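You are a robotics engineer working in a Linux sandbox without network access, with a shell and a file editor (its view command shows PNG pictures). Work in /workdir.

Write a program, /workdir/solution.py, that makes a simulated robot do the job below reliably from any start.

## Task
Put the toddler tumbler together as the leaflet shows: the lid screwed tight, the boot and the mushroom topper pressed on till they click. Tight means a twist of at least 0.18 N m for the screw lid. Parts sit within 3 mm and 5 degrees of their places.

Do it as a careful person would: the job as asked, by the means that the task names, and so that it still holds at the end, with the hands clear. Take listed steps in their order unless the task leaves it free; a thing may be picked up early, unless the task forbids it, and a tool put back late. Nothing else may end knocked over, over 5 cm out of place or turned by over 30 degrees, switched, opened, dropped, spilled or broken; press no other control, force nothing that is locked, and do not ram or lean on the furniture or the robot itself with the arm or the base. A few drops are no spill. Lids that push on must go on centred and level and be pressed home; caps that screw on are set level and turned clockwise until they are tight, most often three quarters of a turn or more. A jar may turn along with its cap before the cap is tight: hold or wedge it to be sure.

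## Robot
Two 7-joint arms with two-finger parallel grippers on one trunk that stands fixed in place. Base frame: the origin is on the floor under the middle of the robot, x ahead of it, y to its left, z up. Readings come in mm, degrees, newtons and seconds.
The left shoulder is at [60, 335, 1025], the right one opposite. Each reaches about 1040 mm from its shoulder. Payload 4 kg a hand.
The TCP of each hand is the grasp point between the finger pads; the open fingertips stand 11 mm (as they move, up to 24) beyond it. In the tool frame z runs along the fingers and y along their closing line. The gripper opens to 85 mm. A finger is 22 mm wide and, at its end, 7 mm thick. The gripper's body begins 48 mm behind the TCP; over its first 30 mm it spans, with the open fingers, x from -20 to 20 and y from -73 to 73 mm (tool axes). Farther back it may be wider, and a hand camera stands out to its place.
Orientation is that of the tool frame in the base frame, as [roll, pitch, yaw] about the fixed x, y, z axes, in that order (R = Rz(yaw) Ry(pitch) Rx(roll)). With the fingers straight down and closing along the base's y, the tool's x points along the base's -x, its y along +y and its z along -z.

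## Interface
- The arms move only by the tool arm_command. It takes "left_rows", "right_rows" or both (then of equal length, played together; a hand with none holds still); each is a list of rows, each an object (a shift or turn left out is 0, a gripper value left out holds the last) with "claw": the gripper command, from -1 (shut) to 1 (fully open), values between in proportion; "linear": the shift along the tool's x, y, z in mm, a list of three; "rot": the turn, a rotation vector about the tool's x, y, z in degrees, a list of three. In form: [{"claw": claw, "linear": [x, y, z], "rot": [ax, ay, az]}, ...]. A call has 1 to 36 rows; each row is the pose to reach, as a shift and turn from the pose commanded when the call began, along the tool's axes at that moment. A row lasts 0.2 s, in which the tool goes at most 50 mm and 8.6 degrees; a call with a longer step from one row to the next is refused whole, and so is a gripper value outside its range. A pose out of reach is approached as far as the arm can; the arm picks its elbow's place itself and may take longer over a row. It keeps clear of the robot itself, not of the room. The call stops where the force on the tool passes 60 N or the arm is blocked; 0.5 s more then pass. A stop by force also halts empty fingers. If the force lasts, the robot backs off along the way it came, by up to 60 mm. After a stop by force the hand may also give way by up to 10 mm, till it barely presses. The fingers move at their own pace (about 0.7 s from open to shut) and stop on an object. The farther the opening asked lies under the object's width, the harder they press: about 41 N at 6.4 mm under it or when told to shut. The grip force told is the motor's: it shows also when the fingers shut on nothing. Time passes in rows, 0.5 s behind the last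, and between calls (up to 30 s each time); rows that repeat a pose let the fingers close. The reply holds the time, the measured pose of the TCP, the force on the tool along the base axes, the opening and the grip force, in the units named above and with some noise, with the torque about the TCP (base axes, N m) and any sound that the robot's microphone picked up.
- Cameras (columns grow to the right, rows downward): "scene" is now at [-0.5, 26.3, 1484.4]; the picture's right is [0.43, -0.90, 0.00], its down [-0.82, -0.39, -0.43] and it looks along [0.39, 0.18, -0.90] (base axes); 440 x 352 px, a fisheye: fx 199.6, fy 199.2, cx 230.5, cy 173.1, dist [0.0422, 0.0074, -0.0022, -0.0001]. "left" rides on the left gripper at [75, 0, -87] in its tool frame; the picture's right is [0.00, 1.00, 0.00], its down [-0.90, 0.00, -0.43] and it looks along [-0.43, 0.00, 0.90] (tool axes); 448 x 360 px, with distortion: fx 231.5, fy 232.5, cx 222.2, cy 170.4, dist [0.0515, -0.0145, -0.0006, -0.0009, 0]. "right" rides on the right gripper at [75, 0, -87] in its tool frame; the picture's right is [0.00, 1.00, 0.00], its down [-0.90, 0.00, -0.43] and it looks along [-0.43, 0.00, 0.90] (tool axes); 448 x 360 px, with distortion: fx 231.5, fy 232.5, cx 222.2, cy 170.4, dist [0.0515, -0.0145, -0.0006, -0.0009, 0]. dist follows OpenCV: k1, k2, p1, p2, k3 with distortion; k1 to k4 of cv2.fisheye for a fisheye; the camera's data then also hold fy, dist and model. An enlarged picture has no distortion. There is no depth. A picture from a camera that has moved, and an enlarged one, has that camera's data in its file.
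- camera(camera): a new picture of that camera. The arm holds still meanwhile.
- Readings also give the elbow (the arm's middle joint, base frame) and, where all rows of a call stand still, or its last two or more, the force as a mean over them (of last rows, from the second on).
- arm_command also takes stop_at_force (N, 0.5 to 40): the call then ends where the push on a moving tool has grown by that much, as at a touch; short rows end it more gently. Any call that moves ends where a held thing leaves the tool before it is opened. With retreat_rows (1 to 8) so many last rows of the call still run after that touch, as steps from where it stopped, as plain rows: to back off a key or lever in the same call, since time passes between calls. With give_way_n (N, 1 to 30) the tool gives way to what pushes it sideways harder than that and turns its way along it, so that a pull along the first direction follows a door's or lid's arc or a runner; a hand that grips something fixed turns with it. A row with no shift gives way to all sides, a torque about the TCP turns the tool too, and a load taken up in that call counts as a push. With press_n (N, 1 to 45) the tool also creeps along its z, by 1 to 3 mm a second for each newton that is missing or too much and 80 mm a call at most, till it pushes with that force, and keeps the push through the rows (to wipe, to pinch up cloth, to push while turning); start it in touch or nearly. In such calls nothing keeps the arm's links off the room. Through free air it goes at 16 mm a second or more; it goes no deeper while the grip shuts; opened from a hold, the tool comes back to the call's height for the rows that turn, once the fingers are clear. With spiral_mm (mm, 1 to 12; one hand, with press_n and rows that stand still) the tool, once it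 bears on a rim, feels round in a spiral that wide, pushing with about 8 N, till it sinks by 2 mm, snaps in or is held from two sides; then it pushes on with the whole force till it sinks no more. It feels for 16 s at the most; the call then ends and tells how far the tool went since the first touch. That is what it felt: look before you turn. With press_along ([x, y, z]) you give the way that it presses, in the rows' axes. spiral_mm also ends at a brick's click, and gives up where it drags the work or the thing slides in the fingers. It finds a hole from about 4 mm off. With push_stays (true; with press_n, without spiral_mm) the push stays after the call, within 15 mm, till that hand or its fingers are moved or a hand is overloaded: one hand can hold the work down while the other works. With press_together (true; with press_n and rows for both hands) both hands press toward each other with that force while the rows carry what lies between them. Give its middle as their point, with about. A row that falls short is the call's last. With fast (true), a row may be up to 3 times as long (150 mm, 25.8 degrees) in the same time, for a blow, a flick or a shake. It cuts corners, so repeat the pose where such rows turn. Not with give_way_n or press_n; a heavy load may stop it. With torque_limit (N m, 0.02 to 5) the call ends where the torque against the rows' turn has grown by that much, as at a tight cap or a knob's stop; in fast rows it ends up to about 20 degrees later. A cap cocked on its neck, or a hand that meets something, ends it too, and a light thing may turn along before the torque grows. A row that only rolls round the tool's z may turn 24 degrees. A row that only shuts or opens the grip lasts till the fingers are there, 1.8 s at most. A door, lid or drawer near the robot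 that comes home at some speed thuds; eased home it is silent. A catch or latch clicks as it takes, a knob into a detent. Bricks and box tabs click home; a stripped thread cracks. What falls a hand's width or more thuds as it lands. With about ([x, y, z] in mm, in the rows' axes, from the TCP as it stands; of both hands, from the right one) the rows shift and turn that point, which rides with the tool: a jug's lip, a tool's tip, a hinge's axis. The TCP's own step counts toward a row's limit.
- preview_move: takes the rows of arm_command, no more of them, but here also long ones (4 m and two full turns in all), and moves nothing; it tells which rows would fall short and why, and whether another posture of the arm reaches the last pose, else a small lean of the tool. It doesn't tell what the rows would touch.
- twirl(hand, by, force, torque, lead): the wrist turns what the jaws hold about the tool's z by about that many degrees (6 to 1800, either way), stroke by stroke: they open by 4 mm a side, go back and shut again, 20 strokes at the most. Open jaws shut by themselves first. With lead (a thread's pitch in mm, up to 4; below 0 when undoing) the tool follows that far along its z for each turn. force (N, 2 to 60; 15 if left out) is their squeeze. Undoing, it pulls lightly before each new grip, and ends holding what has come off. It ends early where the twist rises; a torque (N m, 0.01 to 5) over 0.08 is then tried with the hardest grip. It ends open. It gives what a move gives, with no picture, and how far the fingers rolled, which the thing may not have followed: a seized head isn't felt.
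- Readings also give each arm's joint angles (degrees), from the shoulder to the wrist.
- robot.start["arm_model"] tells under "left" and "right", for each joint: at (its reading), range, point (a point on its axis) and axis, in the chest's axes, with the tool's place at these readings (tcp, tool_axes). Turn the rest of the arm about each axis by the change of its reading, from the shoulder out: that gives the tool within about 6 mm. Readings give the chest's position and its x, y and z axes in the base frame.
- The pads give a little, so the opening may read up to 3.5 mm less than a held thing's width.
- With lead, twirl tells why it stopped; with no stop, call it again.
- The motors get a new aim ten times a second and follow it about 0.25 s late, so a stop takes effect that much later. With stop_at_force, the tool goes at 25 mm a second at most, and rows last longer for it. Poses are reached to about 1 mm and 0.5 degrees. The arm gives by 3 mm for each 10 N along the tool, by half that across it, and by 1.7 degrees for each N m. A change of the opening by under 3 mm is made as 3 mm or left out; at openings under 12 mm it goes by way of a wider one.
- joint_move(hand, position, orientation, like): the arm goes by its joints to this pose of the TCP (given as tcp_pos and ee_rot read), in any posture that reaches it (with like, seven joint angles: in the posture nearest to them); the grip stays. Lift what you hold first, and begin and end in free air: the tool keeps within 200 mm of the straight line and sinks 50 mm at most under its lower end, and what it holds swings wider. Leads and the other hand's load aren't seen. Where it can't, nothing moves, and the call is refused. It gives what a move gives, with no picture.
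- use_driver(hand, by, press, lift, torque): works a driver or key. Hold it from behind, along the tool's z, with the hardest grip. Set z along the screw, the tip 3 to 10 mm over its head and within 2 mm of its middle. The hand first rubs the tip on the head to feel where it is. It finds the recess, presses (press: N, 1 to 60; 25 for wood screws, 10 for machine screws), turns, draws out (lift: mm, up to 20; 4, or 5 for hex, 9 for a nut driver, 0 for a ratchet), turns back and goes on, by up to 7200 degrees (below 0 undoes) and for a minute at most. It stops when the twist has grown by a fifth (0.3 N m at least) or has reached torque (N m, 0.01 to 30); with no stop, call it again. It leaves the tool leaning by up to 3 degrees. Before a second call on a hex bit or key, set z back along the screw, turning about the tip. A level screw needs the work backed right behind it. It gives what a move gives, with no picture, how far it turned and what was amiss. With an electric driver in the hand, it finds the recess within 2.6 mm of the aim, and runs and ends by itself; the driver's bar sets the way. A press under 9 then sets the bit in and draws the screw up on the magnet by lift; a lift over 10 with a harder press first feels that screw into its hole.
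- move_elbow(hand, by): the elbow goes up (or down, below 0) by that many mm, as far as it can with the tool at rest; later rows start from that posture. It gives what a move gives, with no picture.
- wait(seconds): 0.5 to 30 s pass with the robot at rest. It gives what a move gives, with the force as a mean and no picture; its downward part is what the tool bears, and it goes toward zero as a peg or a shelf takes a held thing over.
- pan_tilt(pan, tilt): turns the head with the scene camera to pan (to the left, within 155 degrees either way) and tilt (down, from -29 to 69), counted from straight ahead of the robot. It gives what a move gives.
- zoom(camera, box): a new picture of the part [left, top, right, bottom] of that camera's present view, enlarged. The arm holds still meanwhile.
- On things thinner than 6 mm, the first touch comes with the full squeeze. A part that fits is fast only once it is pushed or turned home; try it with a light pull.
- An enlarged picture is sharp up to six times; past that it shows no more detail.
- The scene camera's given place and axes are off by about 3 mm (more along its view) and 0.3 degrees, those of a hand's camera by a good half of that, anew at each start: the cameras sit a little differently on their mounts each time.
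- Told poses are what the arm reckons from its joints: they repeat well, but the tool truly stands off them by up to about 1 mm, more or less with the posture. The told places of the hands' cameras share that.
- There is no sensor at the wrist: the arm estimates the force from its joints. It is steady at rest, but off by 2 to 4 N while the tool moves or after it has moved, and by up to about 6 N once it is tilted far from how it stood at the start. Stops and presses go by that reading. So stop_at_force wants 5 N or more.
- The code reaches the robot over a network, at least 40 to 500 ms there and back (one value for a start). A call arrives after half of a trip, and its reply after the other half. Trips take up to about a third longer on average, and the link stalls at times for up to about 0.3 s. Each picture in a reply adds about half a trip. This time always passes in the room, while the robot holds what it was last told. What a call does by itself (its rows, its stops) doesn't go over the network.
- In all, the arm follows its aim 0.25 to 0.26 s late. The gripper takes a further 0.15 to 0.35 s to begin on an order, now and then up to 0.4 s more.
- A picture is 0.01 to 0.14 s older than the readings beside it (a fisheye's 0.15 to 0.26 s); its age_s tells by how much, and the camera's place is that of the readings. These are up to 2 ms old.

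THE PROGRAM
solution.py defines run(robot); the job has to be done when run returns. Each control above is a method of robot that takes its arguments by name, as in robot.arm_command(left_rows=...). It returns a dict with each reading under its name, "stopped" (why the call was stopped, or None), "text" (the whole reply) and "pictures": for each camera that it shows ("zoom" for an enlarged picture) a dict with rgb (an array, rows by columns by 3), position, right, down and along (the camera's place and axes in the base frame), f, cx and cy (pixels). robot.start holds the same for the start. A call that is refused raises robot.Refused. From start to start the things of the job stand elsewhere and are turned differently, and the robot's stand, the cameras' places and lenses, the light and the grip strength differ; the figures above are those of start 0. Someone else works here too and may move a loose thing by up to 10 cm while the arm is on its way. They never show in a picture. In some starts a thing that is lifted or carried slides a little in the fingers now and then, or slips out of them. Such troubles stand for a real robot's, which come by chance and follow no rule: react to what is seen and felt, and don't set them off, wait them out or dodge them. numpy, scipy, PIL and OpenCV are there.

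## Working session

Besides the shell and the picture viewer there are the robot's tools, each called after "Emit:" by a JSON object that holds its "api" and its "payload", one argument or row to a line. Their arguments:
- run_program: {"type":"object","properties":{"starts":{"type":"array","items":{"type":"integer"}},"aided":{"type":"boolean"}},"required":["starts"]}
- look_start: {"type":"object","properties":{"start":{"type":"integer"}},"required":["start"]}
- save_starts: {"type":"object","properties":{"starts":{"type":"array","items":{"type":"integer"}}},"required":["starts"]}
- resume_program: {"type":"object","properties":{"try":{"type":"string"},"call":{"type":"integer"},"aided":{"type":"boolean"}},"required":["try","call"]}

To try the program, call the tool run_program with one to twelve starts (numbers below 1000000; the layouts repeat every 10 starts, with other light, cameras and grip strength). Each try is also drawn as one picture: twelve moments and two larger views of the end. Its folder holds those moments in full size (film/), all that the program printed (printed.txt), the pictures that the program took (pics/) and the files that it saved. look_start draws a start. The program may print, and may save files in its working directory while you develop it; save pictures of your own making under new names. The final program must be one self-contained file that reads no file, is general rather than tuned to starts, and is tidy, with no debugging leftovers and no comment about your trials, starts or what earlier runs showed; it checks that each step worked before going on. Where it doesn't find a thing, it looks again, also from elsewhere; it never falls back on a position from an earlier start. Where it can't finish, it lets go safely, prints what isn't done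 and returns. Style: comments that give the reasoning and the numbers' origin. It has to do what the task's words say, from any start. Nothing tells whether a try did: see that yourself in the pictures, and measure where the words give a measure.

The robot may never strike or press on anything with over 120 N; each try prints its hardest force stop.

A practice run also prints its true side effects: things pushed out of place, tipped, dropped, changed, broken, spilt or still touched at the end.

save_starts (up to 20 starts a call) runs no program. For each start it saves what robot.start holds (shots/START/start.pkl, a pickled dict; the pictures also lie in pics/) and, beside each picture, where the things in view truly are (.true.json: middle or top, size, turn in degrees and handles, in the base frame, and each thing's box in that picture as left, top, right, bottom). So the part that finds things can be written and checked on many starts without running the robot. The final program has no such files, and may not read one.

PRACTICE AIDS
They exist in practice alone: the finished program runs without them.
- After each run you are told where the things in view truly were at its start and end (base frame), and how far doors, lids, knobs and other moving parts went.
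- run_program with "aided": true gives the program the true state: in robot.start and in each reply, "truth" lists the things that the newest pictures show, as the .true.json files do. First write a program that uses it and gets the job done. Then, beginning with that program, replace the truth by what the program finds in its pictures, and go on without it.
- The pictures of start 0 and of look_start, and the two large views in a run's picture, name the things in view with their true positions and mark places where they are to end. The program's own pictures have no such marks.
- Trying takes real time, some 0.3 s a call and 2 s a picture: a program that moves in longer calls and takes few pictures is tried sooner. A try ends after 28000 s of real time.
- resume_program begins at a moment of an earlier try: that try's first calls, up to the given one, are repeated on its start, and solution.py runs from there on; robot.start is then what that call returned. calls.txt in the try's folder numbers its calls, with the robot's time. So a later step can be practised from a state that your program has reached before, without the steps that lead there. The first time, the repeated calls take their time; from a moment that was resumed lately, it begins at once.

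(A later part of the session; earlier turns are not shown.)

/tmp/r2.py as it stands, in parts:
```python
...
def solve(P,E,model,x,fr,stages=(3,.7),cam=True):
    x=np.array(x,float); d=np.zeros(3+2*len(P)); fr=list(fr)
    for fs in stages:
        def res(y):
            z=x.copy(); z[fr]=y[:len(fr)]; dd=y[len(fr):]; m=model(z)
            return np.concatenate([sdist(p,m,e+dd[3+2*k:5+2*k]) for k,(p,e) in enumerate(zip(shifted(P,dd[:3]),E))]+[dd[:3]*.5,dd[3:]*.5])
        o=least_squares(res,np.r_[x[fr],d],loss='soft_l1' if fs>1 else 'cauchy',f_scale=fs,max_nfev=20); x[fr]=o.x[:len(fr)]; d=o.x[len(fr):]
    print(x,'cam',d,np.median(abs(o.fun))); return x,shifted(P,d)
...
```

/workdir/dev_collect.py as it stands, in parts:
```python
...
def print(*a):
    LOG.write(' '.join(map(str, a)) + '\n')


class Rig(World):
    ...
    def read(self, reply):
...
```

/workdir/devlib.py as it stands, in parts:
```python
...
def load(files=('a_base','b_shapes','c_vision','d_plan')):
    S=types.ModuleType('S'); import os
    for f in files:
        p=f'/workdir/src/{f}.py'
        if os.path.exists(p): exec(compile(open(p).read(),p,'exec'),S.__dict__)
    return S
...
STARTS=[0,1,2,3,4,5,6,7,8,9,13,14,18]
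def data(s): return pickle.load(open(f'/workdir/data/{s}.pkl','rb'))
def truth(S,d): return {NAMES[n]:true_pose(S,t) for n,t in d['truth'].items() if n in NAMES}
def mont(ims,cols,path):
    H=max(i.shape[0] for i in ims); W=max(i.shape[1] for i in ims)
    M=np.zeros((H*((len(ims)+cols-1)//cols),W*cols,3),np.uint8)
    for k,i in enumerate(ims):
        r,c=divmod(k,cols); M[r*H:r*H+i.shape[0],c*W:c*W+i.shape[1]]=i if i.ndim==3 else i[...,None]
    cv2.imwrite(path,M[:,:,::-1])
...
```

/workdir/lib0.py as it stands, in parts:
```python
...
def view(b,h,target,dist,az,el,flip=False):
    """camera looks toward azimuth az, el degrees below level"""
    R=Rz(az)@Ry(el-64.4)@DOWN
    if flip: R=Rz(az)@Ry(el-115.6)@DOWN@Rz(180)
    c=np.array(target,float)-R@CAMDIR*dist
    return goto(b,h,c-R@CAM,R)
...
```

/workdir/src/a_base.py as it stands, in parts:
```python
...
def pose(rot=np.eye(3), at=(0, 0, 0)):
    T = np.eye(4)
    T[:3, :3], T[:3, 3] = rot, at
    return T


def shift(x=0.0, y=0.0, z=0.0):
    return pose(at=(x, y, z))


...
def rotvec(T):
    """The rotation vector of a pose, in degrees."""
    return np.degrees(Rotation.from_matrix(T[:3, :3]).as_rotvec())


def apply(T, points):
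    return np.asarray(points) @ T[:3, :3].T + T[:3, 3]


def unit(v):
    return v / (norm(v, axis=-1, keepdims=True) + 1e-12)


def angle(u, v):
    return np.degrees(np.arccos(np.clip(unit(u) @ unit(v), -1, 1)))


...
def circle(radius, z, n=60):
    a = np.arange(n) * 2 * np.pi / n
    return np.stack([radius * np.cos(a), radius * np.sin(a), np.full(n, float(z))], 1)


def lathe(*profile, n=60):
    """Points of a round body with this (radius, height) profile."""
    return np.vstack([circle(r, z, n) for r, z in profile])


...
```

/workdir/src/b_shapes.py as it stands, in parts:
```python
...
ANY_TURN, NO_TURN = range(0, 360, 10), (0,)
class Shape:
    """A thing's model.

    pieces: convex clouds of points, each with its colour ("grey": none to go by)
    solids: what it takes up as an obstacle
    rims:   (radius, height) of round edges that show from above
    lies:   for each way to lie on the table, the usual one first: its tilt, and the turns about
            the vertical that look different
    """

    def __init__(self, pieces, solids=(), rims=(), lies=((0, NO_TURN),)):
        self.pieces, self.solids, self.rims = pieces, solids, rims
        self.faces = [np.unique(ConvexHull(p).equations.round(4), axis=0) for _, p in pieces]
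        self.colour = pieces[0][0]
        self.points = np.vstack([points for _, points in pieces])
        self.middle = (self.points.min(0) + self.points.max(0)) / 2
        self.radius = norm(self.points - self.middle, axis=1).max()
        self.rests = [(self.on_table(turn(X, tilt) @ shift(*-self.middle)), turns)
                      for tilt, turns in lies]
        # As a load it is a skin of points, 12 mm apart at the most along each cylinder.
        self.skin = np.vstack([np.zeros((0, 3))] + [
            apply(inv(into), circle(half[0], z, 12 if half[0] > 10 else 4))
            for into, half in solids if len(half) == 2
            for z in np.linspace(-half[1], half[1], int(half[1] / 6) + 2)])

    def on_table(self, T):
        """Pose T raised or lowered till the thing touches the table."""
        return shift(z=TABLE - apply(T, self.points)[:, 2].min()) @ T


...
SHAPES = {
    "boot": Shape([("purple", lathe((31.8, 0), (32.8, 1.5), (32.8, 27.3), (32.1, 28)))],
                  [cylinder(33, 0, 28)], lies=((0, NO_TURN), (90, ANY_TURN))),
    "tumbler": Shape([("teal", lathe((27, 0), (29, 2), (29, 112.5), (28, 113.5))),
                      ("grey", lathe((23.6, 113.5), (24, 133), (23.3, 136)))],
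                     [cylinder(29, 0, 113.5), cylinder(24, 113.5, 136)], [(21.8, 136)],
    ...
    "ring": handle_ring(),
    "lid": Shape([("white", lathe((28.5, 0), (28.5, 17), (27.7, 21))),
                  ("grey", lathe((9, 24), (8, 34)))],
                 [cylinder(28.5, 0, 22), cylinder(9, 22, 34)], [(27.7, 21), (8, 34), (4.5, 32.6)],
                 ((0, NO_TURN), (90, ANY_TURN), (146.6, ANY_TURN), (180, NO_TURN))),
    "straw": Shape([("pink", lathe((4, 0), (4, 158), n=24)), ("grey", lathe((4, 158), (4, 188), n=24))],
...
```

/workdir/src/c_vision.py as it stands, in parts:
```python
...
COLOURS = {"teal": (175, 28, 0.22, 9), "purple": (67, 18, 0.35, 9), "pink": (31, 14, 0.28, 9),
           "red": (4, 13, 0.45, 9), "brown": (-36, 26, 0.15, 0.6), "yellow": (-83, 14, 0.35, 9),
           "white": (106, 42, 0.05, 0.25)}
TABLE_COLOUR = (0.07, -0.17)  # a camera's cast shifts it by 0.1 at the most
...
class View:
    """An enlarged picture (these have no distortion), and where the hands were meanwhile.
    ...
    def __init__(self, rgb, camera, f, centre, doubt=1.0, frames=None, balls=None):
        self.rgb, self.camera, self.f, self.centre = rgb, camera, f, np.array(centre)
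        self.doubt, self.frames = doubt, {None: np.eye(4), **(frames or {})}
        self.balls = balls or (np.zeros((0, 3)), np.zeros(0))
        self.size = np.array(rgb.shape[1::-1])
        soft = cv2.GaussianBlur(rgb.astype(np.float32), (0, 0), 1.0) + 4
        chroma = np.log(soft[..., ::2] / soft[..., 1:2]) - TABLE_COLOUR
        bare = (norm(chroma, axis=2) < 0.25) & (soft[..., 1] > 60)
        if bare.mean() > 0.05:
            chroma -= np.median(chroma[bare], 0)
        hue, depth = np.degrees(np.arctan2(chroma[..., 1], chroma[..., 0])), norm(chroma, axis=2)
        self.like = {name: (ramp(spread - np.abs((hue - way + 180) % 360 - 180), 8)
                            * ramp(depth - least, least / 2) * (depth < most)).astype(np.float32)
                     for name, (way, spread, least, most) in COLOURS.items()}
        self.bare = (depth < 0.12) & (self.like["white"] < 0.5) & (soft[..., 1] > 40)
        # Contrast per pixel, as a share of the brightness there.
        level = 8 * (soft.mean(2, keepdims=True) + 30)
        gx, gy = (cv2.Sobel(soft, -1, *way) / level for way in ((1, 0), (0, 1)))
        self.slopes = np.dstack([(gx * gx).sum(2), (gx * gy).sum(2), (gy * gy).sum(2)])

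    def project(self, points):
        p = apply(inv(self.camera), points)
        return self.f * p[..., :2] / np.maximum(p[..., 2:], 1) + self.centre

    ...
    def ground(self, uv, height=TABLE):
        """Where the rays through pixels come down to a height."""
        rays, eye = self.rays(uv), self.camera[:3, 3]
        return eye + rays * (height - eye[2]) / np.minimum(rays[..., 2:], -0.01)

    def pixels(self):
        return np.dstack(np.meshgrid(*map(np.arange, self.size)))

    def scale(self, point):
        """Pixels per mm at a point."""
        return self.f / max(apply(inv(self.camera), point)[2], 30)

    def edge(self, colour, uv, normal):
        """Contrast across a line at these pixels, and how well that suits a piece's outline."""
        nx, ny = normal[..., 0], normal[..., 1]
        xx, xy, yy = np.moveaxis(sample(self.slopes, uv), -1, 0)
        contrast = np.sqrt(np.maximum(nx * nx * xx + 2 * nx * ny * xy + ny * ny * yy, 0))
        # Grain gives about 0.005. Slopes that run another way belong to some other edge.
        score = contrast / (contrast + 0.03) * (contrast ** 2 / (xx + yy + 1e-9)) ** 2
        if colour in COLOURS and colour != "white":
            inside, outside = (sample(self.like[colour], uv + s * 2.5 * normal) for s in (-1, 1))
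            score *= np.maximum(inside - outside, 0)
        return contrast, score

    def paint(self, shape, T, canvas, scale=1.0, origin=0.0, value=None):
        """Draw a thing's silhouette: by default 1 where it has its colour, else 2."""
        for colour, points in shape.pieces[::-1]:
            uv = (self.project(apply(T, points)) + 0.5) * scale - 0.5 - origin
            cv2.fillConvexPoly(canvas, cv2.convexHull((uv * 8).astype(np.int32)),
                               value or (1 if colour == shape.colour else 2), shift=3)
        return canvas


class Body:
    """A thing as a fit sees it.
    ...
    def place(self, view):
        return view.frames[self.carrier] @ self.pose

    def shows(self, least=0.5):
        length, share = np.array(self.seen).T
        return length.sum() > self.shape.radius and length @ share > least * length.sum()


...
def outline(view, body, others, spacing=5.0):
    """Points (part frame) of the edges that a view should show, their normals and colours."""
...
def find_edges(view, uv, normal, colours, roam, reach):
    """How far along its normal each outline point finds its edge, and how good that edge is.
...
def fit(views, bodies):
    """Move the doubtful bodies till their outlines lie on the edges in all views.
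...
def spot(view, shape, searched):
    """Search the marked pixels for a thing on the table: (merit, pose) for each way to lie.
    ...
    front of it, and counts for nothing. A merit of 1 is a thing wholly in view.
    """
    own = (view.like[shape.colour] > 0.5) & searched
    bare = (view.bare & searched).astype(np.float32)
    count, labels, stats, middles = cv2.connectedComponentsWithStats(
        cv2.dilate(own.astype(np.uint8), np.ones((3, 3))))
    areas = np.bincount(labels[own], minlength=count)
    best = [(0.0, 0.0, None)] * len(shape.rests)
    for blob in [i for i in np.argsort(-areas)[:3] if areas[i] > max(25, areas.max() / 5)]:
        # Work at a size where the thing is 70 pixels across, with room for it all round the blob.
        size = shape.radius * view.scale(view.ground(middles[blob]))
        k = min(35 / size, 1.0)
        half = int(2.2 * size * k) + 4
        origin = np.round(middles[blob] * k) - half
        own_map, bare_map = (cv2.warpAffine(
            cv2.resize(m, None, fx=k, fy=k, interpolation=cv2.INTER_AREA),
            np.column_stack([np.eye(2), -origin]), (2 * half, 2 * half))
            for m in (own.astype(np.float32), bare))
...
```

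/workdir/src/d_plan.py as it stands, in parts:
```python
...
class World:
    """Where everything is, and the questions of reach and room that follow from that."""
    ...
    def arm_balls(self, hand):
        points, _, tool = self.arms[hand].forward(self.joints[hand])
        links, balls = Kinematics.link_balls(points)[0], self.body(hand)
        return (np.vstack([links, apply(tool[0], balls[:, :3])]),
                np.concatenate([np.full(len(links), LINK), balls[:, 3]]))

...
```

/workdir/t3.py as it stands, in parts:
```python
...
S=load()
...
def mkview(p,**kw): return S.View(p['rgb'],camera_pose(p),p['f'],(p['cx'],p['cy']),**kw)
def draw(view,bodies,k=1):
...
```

View /tmp/m1.png

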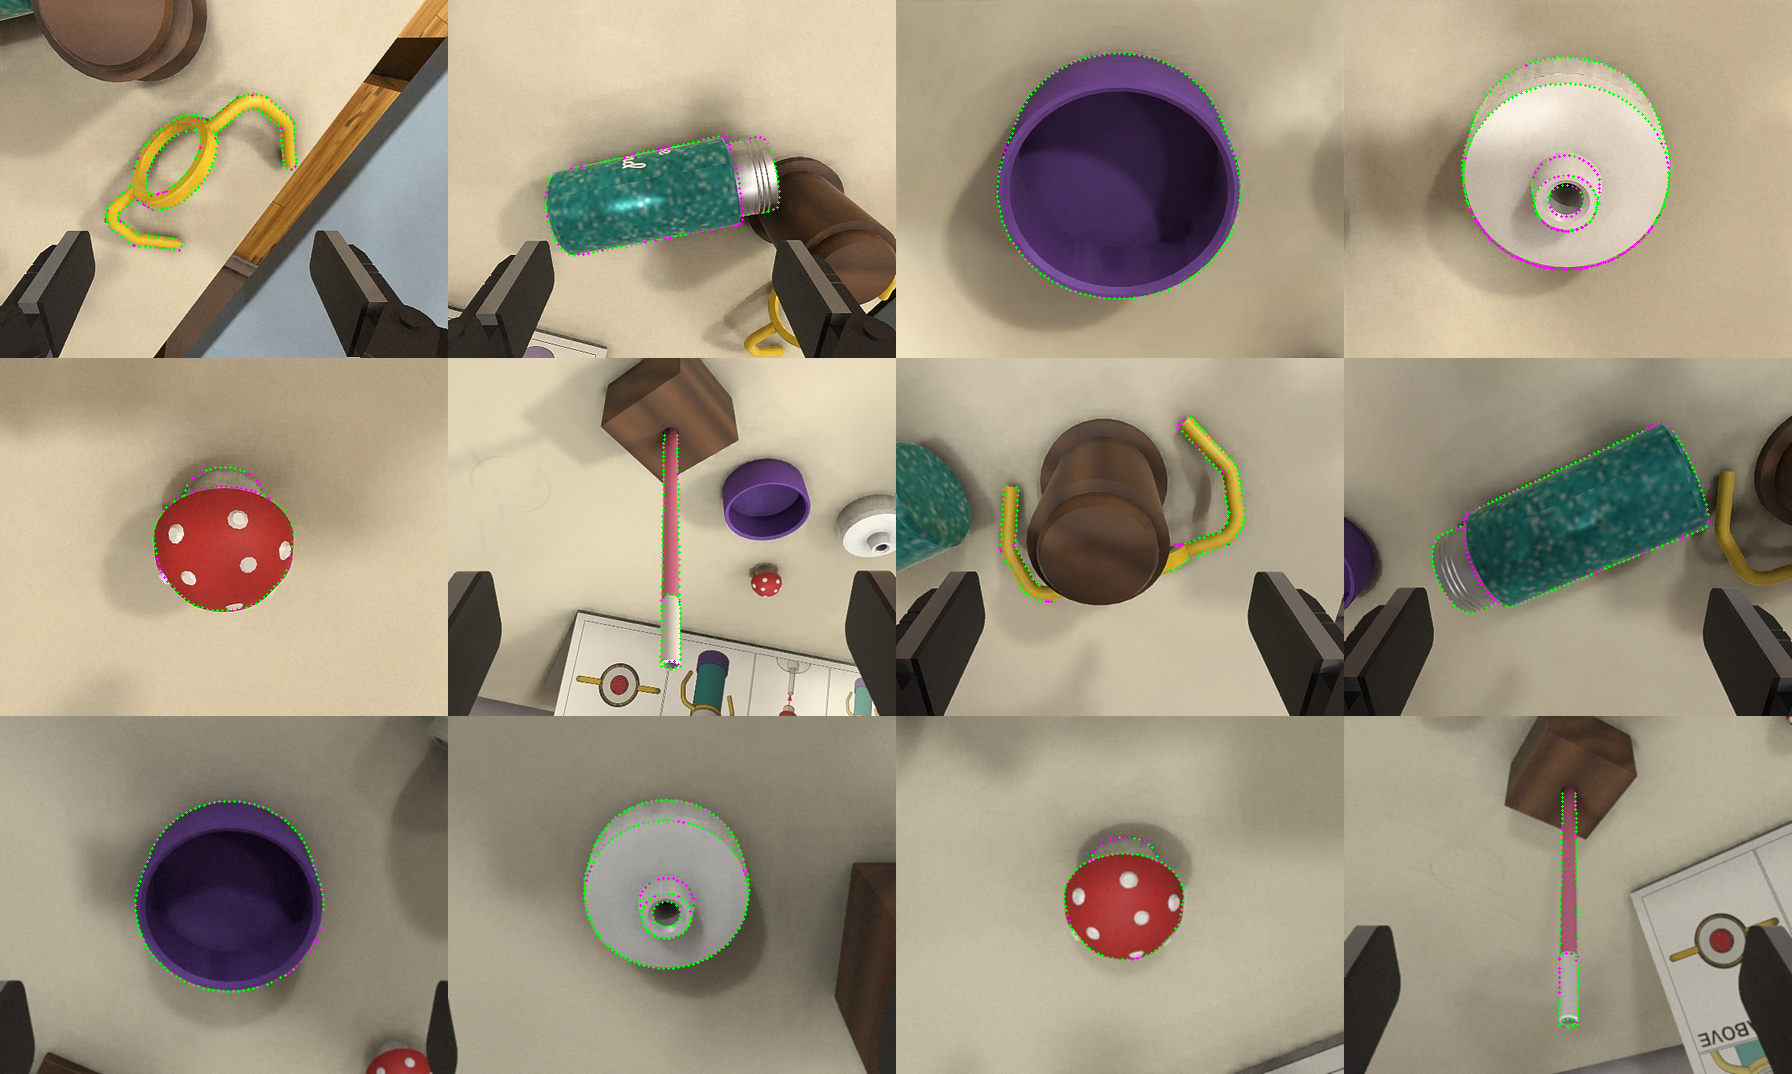

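```bash
cd /workdir && cat >> src/c_vision.py <<'EOF'


def table_edges(view):
    """Front, right and left edge of the table, from the largest patch of its colour."""
    _, labels, stats, _ = cv2.connectedComponentsWithStats(
        cv2.erode(view.bare.astype(np.uint8), np.ones((5, 5))))
    x, y, _ = view.ground(view.pixels()[labels == 1 + stats[1:, 4].argmax()]).T
    # Its front face has the same colour, and from above seems to add 15 mm.
    near = x < 850
    return np.percentile(x, 0.3) + 12, np.percentile(y[near], 0.1), np.percentile(y[near], 99.9)


def search(view, names, known, edges):
    """The poses of those of the named things that lie on the table in a view."""
    x, y, _ = np.moveaxis(view.ground(view.pixels()), 2, 0)
    taken = ((x < edges[0]) | (x > 1170) | (y < edges[1]) | (y > edges[2])).astype(np.uint8)
    for centre, radius in zip(*view.balls):
        if apply(inv(view.camera), centre)[2] > 1.2 * radius + 10:
            cv2.circle(taken, view.project(centre).astype(int).tolist(),
                       int((1.15 * radius + 2) * view.scale(centre)), 1, -1)
    bodies, found = [Body(SHAPES[name], T) for name, T in known.items()], {}
    for name in names:
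        # The leaflet's drawings, and the bright ends of tumbler and straw, would pass for parts.
        covered = taken.copy()
        for body in bodies:
            view.paint(body.shape, body.pose, covered, value=1)
        searched = cv2.dilate(covered, np.ones((5, 5))) == 0
        shape, choices = SHAPES[name], []
        for i, (score, merit, T) in enumerate(spot(view, shape, searched)):
            if merit > 0.2:
                body = Body(shape, T, (4, 4, 0, 0, 0, 6 * (len(shape.rests[i][1]) > 1)))
                fit([view], [body] + bodies)
                if body.shows():
                    choices.append((score * body.seen[0][1] * (1 if i else 1.2), body.pose))
        if choices:
            found[name] = max(choices, key=lambda c: c[0])[1]
            bodies.append(Body(shape, found[name]))
    return found


def mosaic(pictures, f=800.0, **about):
    """Join enlargements of one camera's view into a single one."""
    spans = np.array([(np.array([(0, 0), p["rgb"].shape[1::-1]]) - (p["cx"], p["cy"])) * f / p["f"]
                      for p in pictures])
    low, high = spans[:, 0].min(0), spans[:, 1].max(0)
    rgb = np.zeros((*(high - low).astype(int)[::-1], 3), np.uint8)
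    for p, (corner, _) in zip(pictures, spans):
        cv2.warpAffine(p["rgb"], np.column_stack([np.eye(2) * f / p["f"], corner - low]),
                       rgb.shape[1::-1], rgb, borderMode=cv2.BORDER_TRANSPARENT)
    return View(rgb, camera_pose(pictures[0]), f, -low, **about)


def camera_pose(picture):
    axes = np.column_stack([picture[k] for k in ("right", "down", "along")])
    return pose(Rotation.from_matrix(axes).as_matrix(), picture["position"])
EOF
cat > t4.py <<'EOF'
from t3 import *
ims=[]; res={}
for s in STARTS:
    d=data(s); T=truth(S,d); t0=time.time()
    v=S.mosaic(d['tiles'],doubt=0)
    e=S.table_edges(v)
    F=S.search(v,['leaflet','stand','holder','tumbler','boot','ring','topper'],{},e)
    if 'holder' in F: F['straw']=F['holder']@S.shift(z=6)
    F.update(S.search(v,['lid'],F,e)); res[s]=F
    line=[]
    for n in S.SHAPES:
        if n not in F: line.append(n+' MISSING'); continue
        if n=='straw' or n not in T: continue
        m=S.SHAPES[n].middle*(n!='leaflet')+(np.array([0,0,-34])-S.SHAPES[n].middle)*(n=='ring')
        x=S.apply(F[n],m)-S.apply(T[n],m)
        line.append(f"{n[:4]} {x[0]:3.0f} {x[1]:3.0f} a{S.angle(F[n][:3,2],T[n][:3,2]):.0f}"+(f" y{S.rotvec(F[n]@S.inv(T[n]))[2]:.0f}" if n=='leaflet' else ''))
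    print(s,np.round(e),' | '.join(line),round(time.time()-t0,1))
    ims.append(draw(v,[S.Body(S.SHAPES[n],P,1) for n,P in F.items()])[:350,:800])
pickle.dump(res,open('data/found.pkl','wb'))
mont(ims[:8],2,'/tmp/m1.png')
EOF
python3 t4.py
```

```text
0 [ 452. -734.  573.] boot  -6   8 a0 | tumb  -7   6 a1 | ring  -5   7 a0 | lid MISSING | topp  -6   8 a65 | hold  -5   8 a0 | stan  -5   6 a0 | leaf   1  -6 a0 y0 0.7
1 [ 455. -735.  573.] boot  -2   2 a0 | tumb  -3   3 a0 | ring  -3   3 a134 | lid MISSING | topp  -1   2 a0 | hold  -1   2 a0 | stan  -4   2 a0 | leaf  18 -21 a0 y1 0.6
2 [ 491. -738.  520.] boot  -4   1 a0 | tumb  -6   1 a1 | ring  -5   2 a0 | lid  -3   1 a0 | topp  -4   1 a125 | hold  -3   1 a0 | stan  -6   1 a0 | leaf  12  -5 a0 y3 0.6
3 [ 451. -702.  582.] boot   0   4 a0 | tumb  -2   4 a0 | ring  -1   4 a134 | lid MISSING | topp  -0   4 a0 | hold   0   4 a0 | stan  -1   5 a0 | leaf  17  -8 a0 y3 0.7
4 [ 489. -738.  483.] boot  -2   5 a0 | tumb  -1   4 a1 | ring   0   5 a1 | lid  -2   5 a0 | topp  -1   5 a65 | hold  -2   4 a0 | stan   0   5 a0 | leaf   5  -8 a0 y0 0.7
5 [ 450. -704.  572.] boot   5  -4 a0 | tumb   5  -6 a1 | ring   6  -5 a0 | lid MISSING | topp   5  -6 a65 | hold   4  -4 a0 | stan   7  -6 a0 | leaf  14 -16 a0 y-0 0.7
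6 [ 451. -732.  578.] boot   3   1 a0 | tumb   2   2 a1 | ring   3   2 a134 | lid MISSING | topp   3   1 a0 | hold   3   1 a0 | stan   2   1 a0 | leaf  11 -10 a0 y-0 0.7
7 [ 452. -734.  574.] boot   8  -2 a0 | tumb   7  -2 a1 | ring   9   0 a134 | lid MISSING | topp  10  -1 a0 | hold   8  -2 a0 | stan  11  -0 a0 | leaf  13 -21 a0 y1 0.6
8 [ 451. -736.  571.] boot   4   0 a0 | tumb   2  -0 a0 | ring   3  -0 a0 | lid MISSING | topp   4   1 a0 | hold   4  -0 a0 | stan   3  -0 a0 | leaf   9 -12 a0 y1 0.7
9 [ 456. -736.  568.] boot  -2  -1 a0 | tumb  -4  -2 a0 | ring  -1  -0 a134 | lid  -3  -2 a0 | topp  -1  -1 a0 | hold  -3  -3 a0 | stan   0  -1 a0 | leaf   5 -12 a0 y-0 0.7
13 [ 447. -717.  574.] boot   0   2 a0 | tumb   0   3 a1 | ring   2   3 a134 | lid MISSING | topp   1   2 a0 | hold   2   2 a0 | stan   2   4 a0 | leaf  10  -9 a0 y0 0.6
14 [ 492. -737.  476.] boot   1   2 a0 | tumb   2   1 a1 | ring   3   4 a0 | lid   2   1 a0 | topp   3   2 a0 | hold   2   0 a0 | stan   3   3 a0 | leaf  10  -9 a0 y0 0.7
18 [ 450. -715.  565.] boot   4  -1 a0 | tumb  -1  -1 a1 | ring  -0  -2 a1 | lid   2  -1 a0 | topp   1   1 a0 | hold   6  -2 a0 | stan  -1  -2 a0 | leaf   6 -11 a0 y1 0.7
```

View /tmp/m1.png

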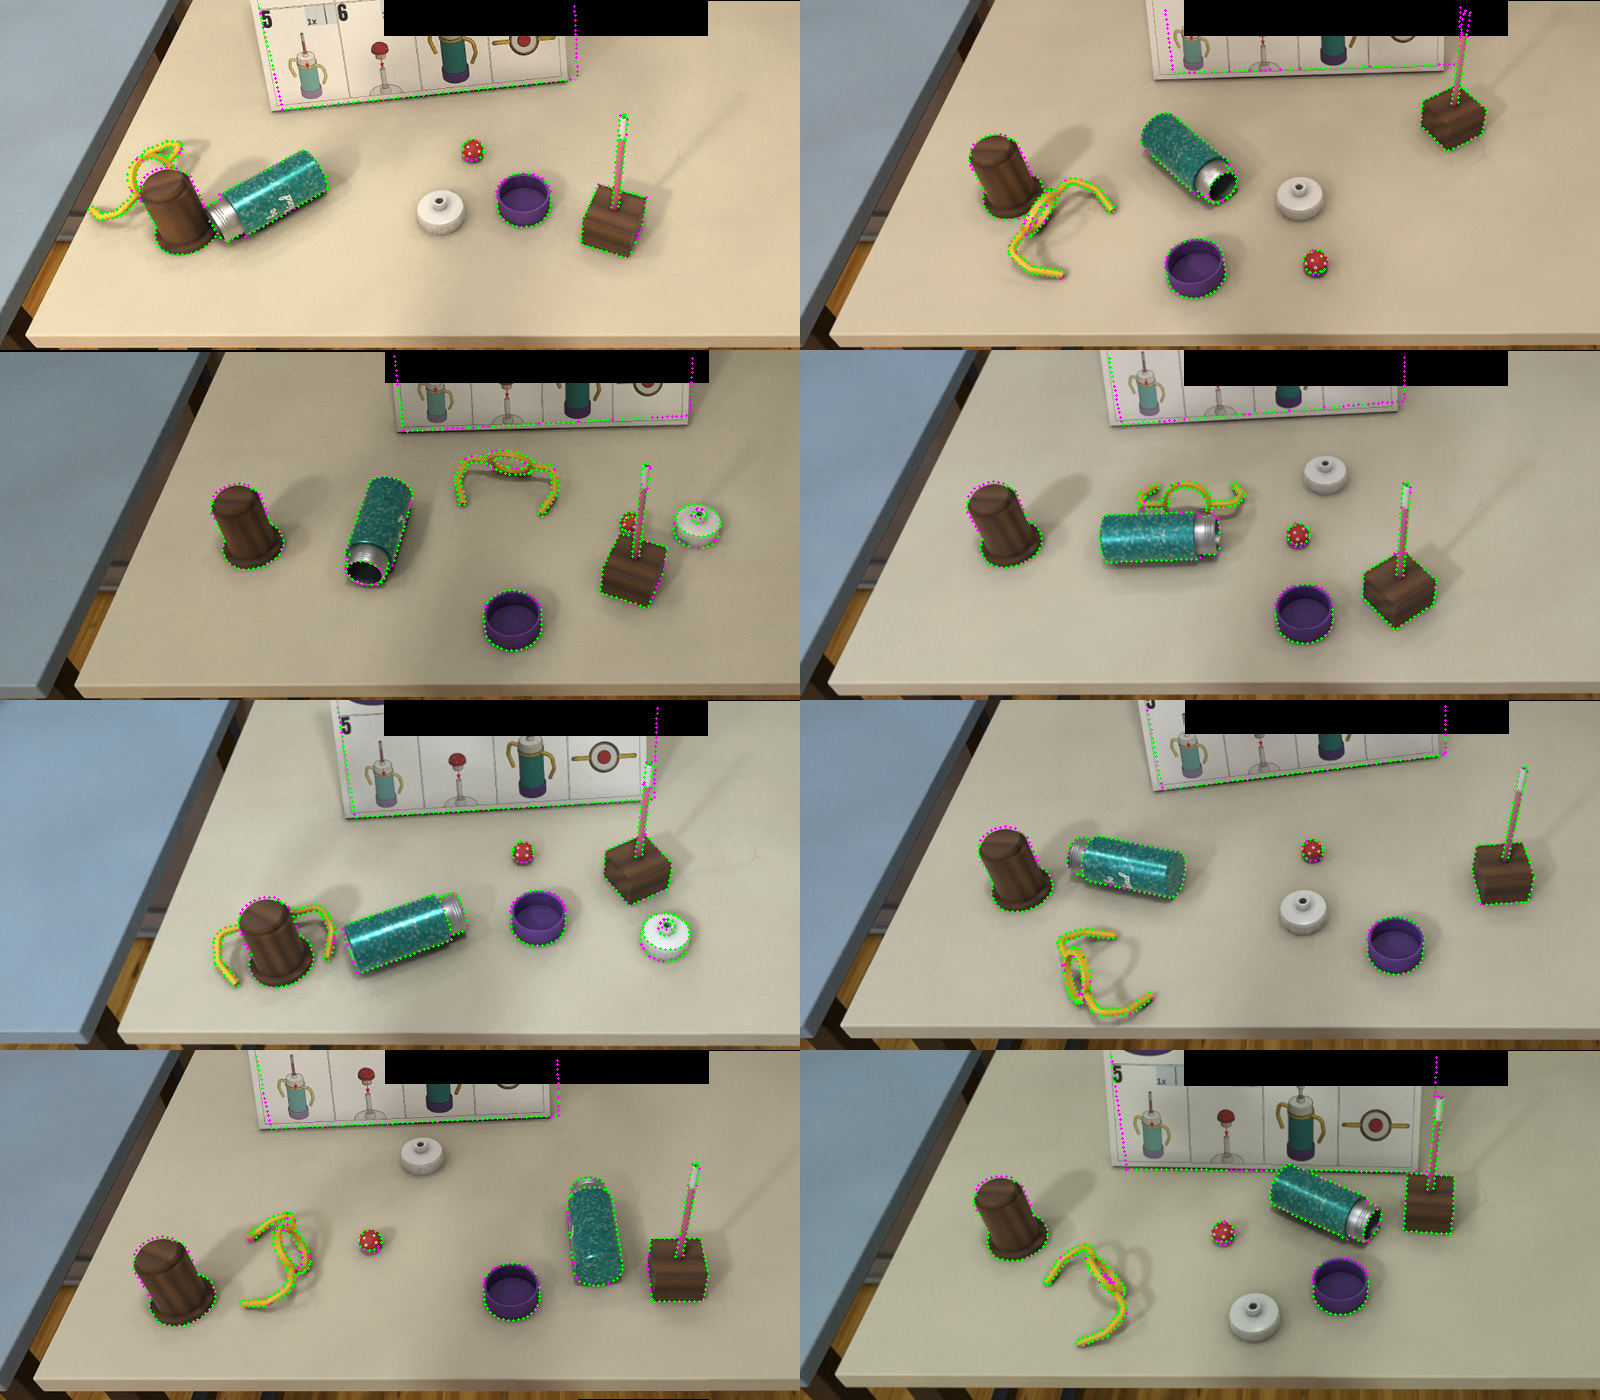

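```bash
cd /workdir && python3 - <<'EOF'
s=open('src/b_shapes.py').read()
s=s.replace('''    def __init__(self, pieces, solids=(), rims=(), lies=((0, NO_TURN),)):''','''    def __init__(self, pieces, solids=(), rims=(), lies=((0, NO_TURN),), colour=None):''')
s=s.replace("self.colour = pieces[0][0]","self.colour = colour or pieces[0][0]")
s=s.replace('''Shape([("white", lathe((28.5, 0)''','''Shape([("grey", lathe((28.5, 0)''')
s=s.replace("(146.6, ANY_TURN), (180, NO_TURN))),","(146.6, ANY_TURN), (180, NO_TURN)), \"white\"),")
s=s.replace('''            the vertical that look different
''','''            the vertical that look different
    colour: what to look for on the table; that of the first piece unless given
''')
open('src/b_shapes.py','w').write(s)
s=open('src/c_vision.py').read()
s=s.replace('if colour in COLOURS and colour != "white":','if colour in COLOURS:')
s=s.replace("value or (1 if colour == shape.colour else 2)","value or (1 if colour == shape.pieces[0][0] else 2)")
s=s.replace('''        self.bare = (depth''','''        self.like["white"] *= soft[..., 1] > 70
        self.bare = (depth''')
s=s.replace('''    for blob in [i for i in np.argsort(-areas)[:3] if areas[i] > max(25, areas.max() / 5)]:
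''','''    for blob in [i for i in np.argsort(-areas)[:3] if areas[i] > 25]:
''')
s=s.replace('''                    choices.append((score * body.seen[0][1] * (1 if i else 1.2), body.pose))
''','''                    # The coarser the picture, the more speaks for the usual way to lie.
                    odds = 1 if i else 1.1 + 0.4 / view.scale(T[:3, 3])
                    choices.append((score * body.seen[0][1] * odds, body.pose))
''')
open('src/c_vision.py','w').write(s)
EOF
python3 t4.py | cut -c1-170
cat > t5.py <<'EOF'
# residuals by piece and height
from t3 import *
F=pickle.load(open('data/found.pkl','rb'))
acc={}
def add(n,v,b,bodies):
    pts,nn,c=S.outline(v,b,bodies,3)
    P=S.apply(b.place(v),pts); uv=v.project(P); miss,sc=S.find_edges(v,uv,nn,c,0,6)
    k=v.scale(P.mean(0))
    # sensitivities to radius and height
    rad=S.unit(pts*[1,1,0]); dr=((v.project(S.apply(b.place(v),pts+rad*.1))-uv)*nn).sum(1)*10; dz=((v.project(S.apply(b.place(v),pts+S.Z*.1))-uv)*nn).sum(1)*10
    for p,m,s_,col,a,z in zip(pts,miss,sc,c,dr,dz):
        if s_>.2:
            r=np.hypot(*p[:2]); key=(n,col,round(r/2)*2,round(p[2]/4)*4) if n not in('tumbler','straw') or p[2]<4 or p[2]>110 and n=='tumbler' else (n,col,round(r/2)*2,round(p[2]/40)*40)
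            acc.setdefault(key,[]).append((a/k,z/k,m/k))
for s in STARTS:
    d=data(s); T=truth(S,d); w=S.World(d['start']); out=[]
    for n,h,p,tool,op,jo,tr in d['close']:
        w.joints,w.opening=jo,op
        balls=[np.concatenate(a) for a in zip(*[w.arm_balls(x) for x in S.HANDS])]
        v=mkview(p,balls=balls)
        known={m:Q for m,Q in F[s].items() if m!=n}
        if n!='straw':
            t0=time.time(); r=S.search(v,[n],known,(450,-700,570))
            if n not in r: out.append(n+' MISSING'); continue
            P=r[n]; out.append(f"{n} a{S.angle(P[:3,2],F[s][n][:3,2]):.0f} d{np.linalg.norm(P[:3,3]-F[s][n][:3,3]):.0f}")
        else: P=T[n]
        b=S.Body(S.SHAPES[n],P,(3,3,.3,.2,.2,3*(n in('ring','tumbler'))))
        bodies=[b]+[S.Body(S.SHAPES[m],Q) for m,Q in known.items()]
        S.fit([v],bodies); 
        if n!='ring': add(n,v,b,bodies)
    print(s,' | '.join(out))
for k in sorted(acc):
    a=np.array(acc[k])
    if len(a)<60: continue
    w=np.ones(len(a))
    for _ in range(5):
        x=np.linalg.solve((a[:,:2].T*w)@a[:,:2]+np.eye(2)*len(a)*.01,(a[:,:2].T*w)@a[:,2]); w=1/(1+((a[:,2]-a[:,:2]@x)/.3)**2)
    print(*k,len(a),'dr %.2f dz %.2f'%tuple(x),'mad %.2f'%np.median(abs(a[:,2]-a[:,:2]@x)))
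EOF
python3 t5.py
```

```text
0 [ 452. -734.  574.] boot  -6   8 a0 | tumb  -7   6 a1 | ring  -5   7 a0 | lid -13   4 a147 | topp  -7   8 a0 | hold  -5   8 a0 | stan  -5   6 a0 | leaf   2 -11 a0 y0 0.
1 [ 455. -735.  574.] boot  -2   2 a0 | tumb  -3   3 a0 | ring  -3   3 a134 | lid MISSING | topp  -1   2 a0 | hold  -1   2 a0 | stan  -4   2 a0 | leaflet MISSING 0.7
2 [ 491. -738.  526.] boot  -4   1 a0 | tumb  -6   1 a1 | ring  -5   2 a0 | lid MISSING | topp  -4   1 a0 | hold  -3   1 a0 | stan  -6   1 a0 | leaflet MISSING 0.9
3 [ 451. -702.  583.] boot   0   4 a0 | tumb  -2   4 a0 | ring  -1   4 a134 | lid MISSING | topp  -0   4 a0 | hold   0   4 a0 | stan  -1   5 a0 | leaflet MISSING 0.8
4 [ 489. -738.  484.] boot  -2   5 a0 | tumb  -1   4 a1 | ring   0   5 a1 | lid  -2   5 a0 | topp  -2   4 a0 | hold  -2   4 a0 | stan   0   5 a0 | leaflet MISSING 1.0
5 [ 450. -704.  574.] boot   5  -4 a0 | tumb   5  -6 a1 | ring   6  -5 a0 | lid MISSING | topp   5  -6 a0 | hold   4  -4 a0 | stan   7  -6 a0 | leaflet MISSING 0.9
6 [ 451. -732.  582.] boot   3   1 a0 | tumb   2   2 a1 | ring   3   2 a134 | lid MISSING | topp   3   1 a0 | hold   3   1 a0 | stan   2   1 a0 | leaflet MISSING 0.8
7 [ 452. -733.  578.] boot   8  -2 a0 | tumb   7  -2 a1 | ring   9   0 a134 | lid   8  -2 a0 | topp  10  -1 a0 | hold   8  -2 a0 | stan  11  -0 a0 | leaf  16  -3 a0 y0 0.
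8 [ 451. -736.  573.] boot   4   0 a0 | tumb   2  -0 a0 | ring   3  -0 a0 | lid MISSING | topp   4   1 a0 | hold   4  -0 a0 | stan   3  -0 a0 | leaflet MISSING 1.0
9 [ 456. -736.  571.] boot  -2  -1 a0 | tumb  -4  -2 a0 | ring  -1  -0 a134 | lid  -3  -2 a0 | topp  -1  -1 a0 | hold  -3  -3 a0 | stan   0  -1 a0 | leaf   5  -7 a0 y-0 0
13 [ 447. -717.  574.] boot   0   2 a0 | tumb   0   3 a1 | ring   2   3 a134 | lid MISSING | topp   1   2 a0 | hold   2   2 a0 | stan   2   4 a0 | leaflet MISSING 0.9
14 [ 492. -737.  482.] boot   1   2 a0 | tumb   2   1 a1 | ring   3   4 a0 | lid   2   1 a0 | topp   3   2 a0 | hold   2   0 a0 | stan   3   3 a0 | leaflet MISSING 0.9
18 [ 450. -715.  568.] boot   4  -1 a0 | tumb  -1  -1 a1 | ring  -0  -2 a1 | lid   2  -1 a0 | topp   1   1 a0 | hold   6  -2 a0 | stan  -1  -2 a0 | leaflet MISSING 1.0
0 ring a0 d9 | tumbler a1 d10 | boot a0 d10 | lid a147 d36 | topper a0 d10Traceback (most recent call last):
  File "/workdir/t5.py", line 25, in <module>
    P=r[n]; out.append(f"{n} a{S.angle(P[:3,2],F[s][n][:3,2]):.0f} d{np.linalg.norm(P[:3,3]-F[s][n][:3,3]):.0f}")
                                               ~~~~^^^
KeyError: 'lid'
```

```bash
cd /workdir && sed -i 's/"white": (106, 42, 0.05, 0.25)/"white": (108, 45, 0.04, 0.25)/' src/c_vision.py && cat > t6.py <<'EOF'
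from t3 import *
ims=[]
for s in (1,3,6,18):
    d=data(s); v=S.mosaic(d['tiles'],doubt=0)
    im=np.dstack([v.like['white']*255,v.bare*120,v.like['brown']*255]).astype(np.uint8)
    for sc,m,T in S.spot(v,S.SHAPES['leaflet'],np.ones_like(v.bare)):
        print(sc,m); c=v.paint(S.SHAPES['leaflet'],T,np.zeros(v.bare.shape,np.uint8)); cv2.drawContours(im,cv2.findContours(c,0,1)[0],-1,(255,255,255),1)
    ims.append(im[:350,:900])
mont(ims,2,'/tmp/m1.png')
EOF
python3 t6.py
```

```text
8730.52071561853 0.11319535573323568
8837.454890087563 0.11492988872975811
11774.000844879327 0.15431734619501034
14121.751577826022 0.18454787736833803
```

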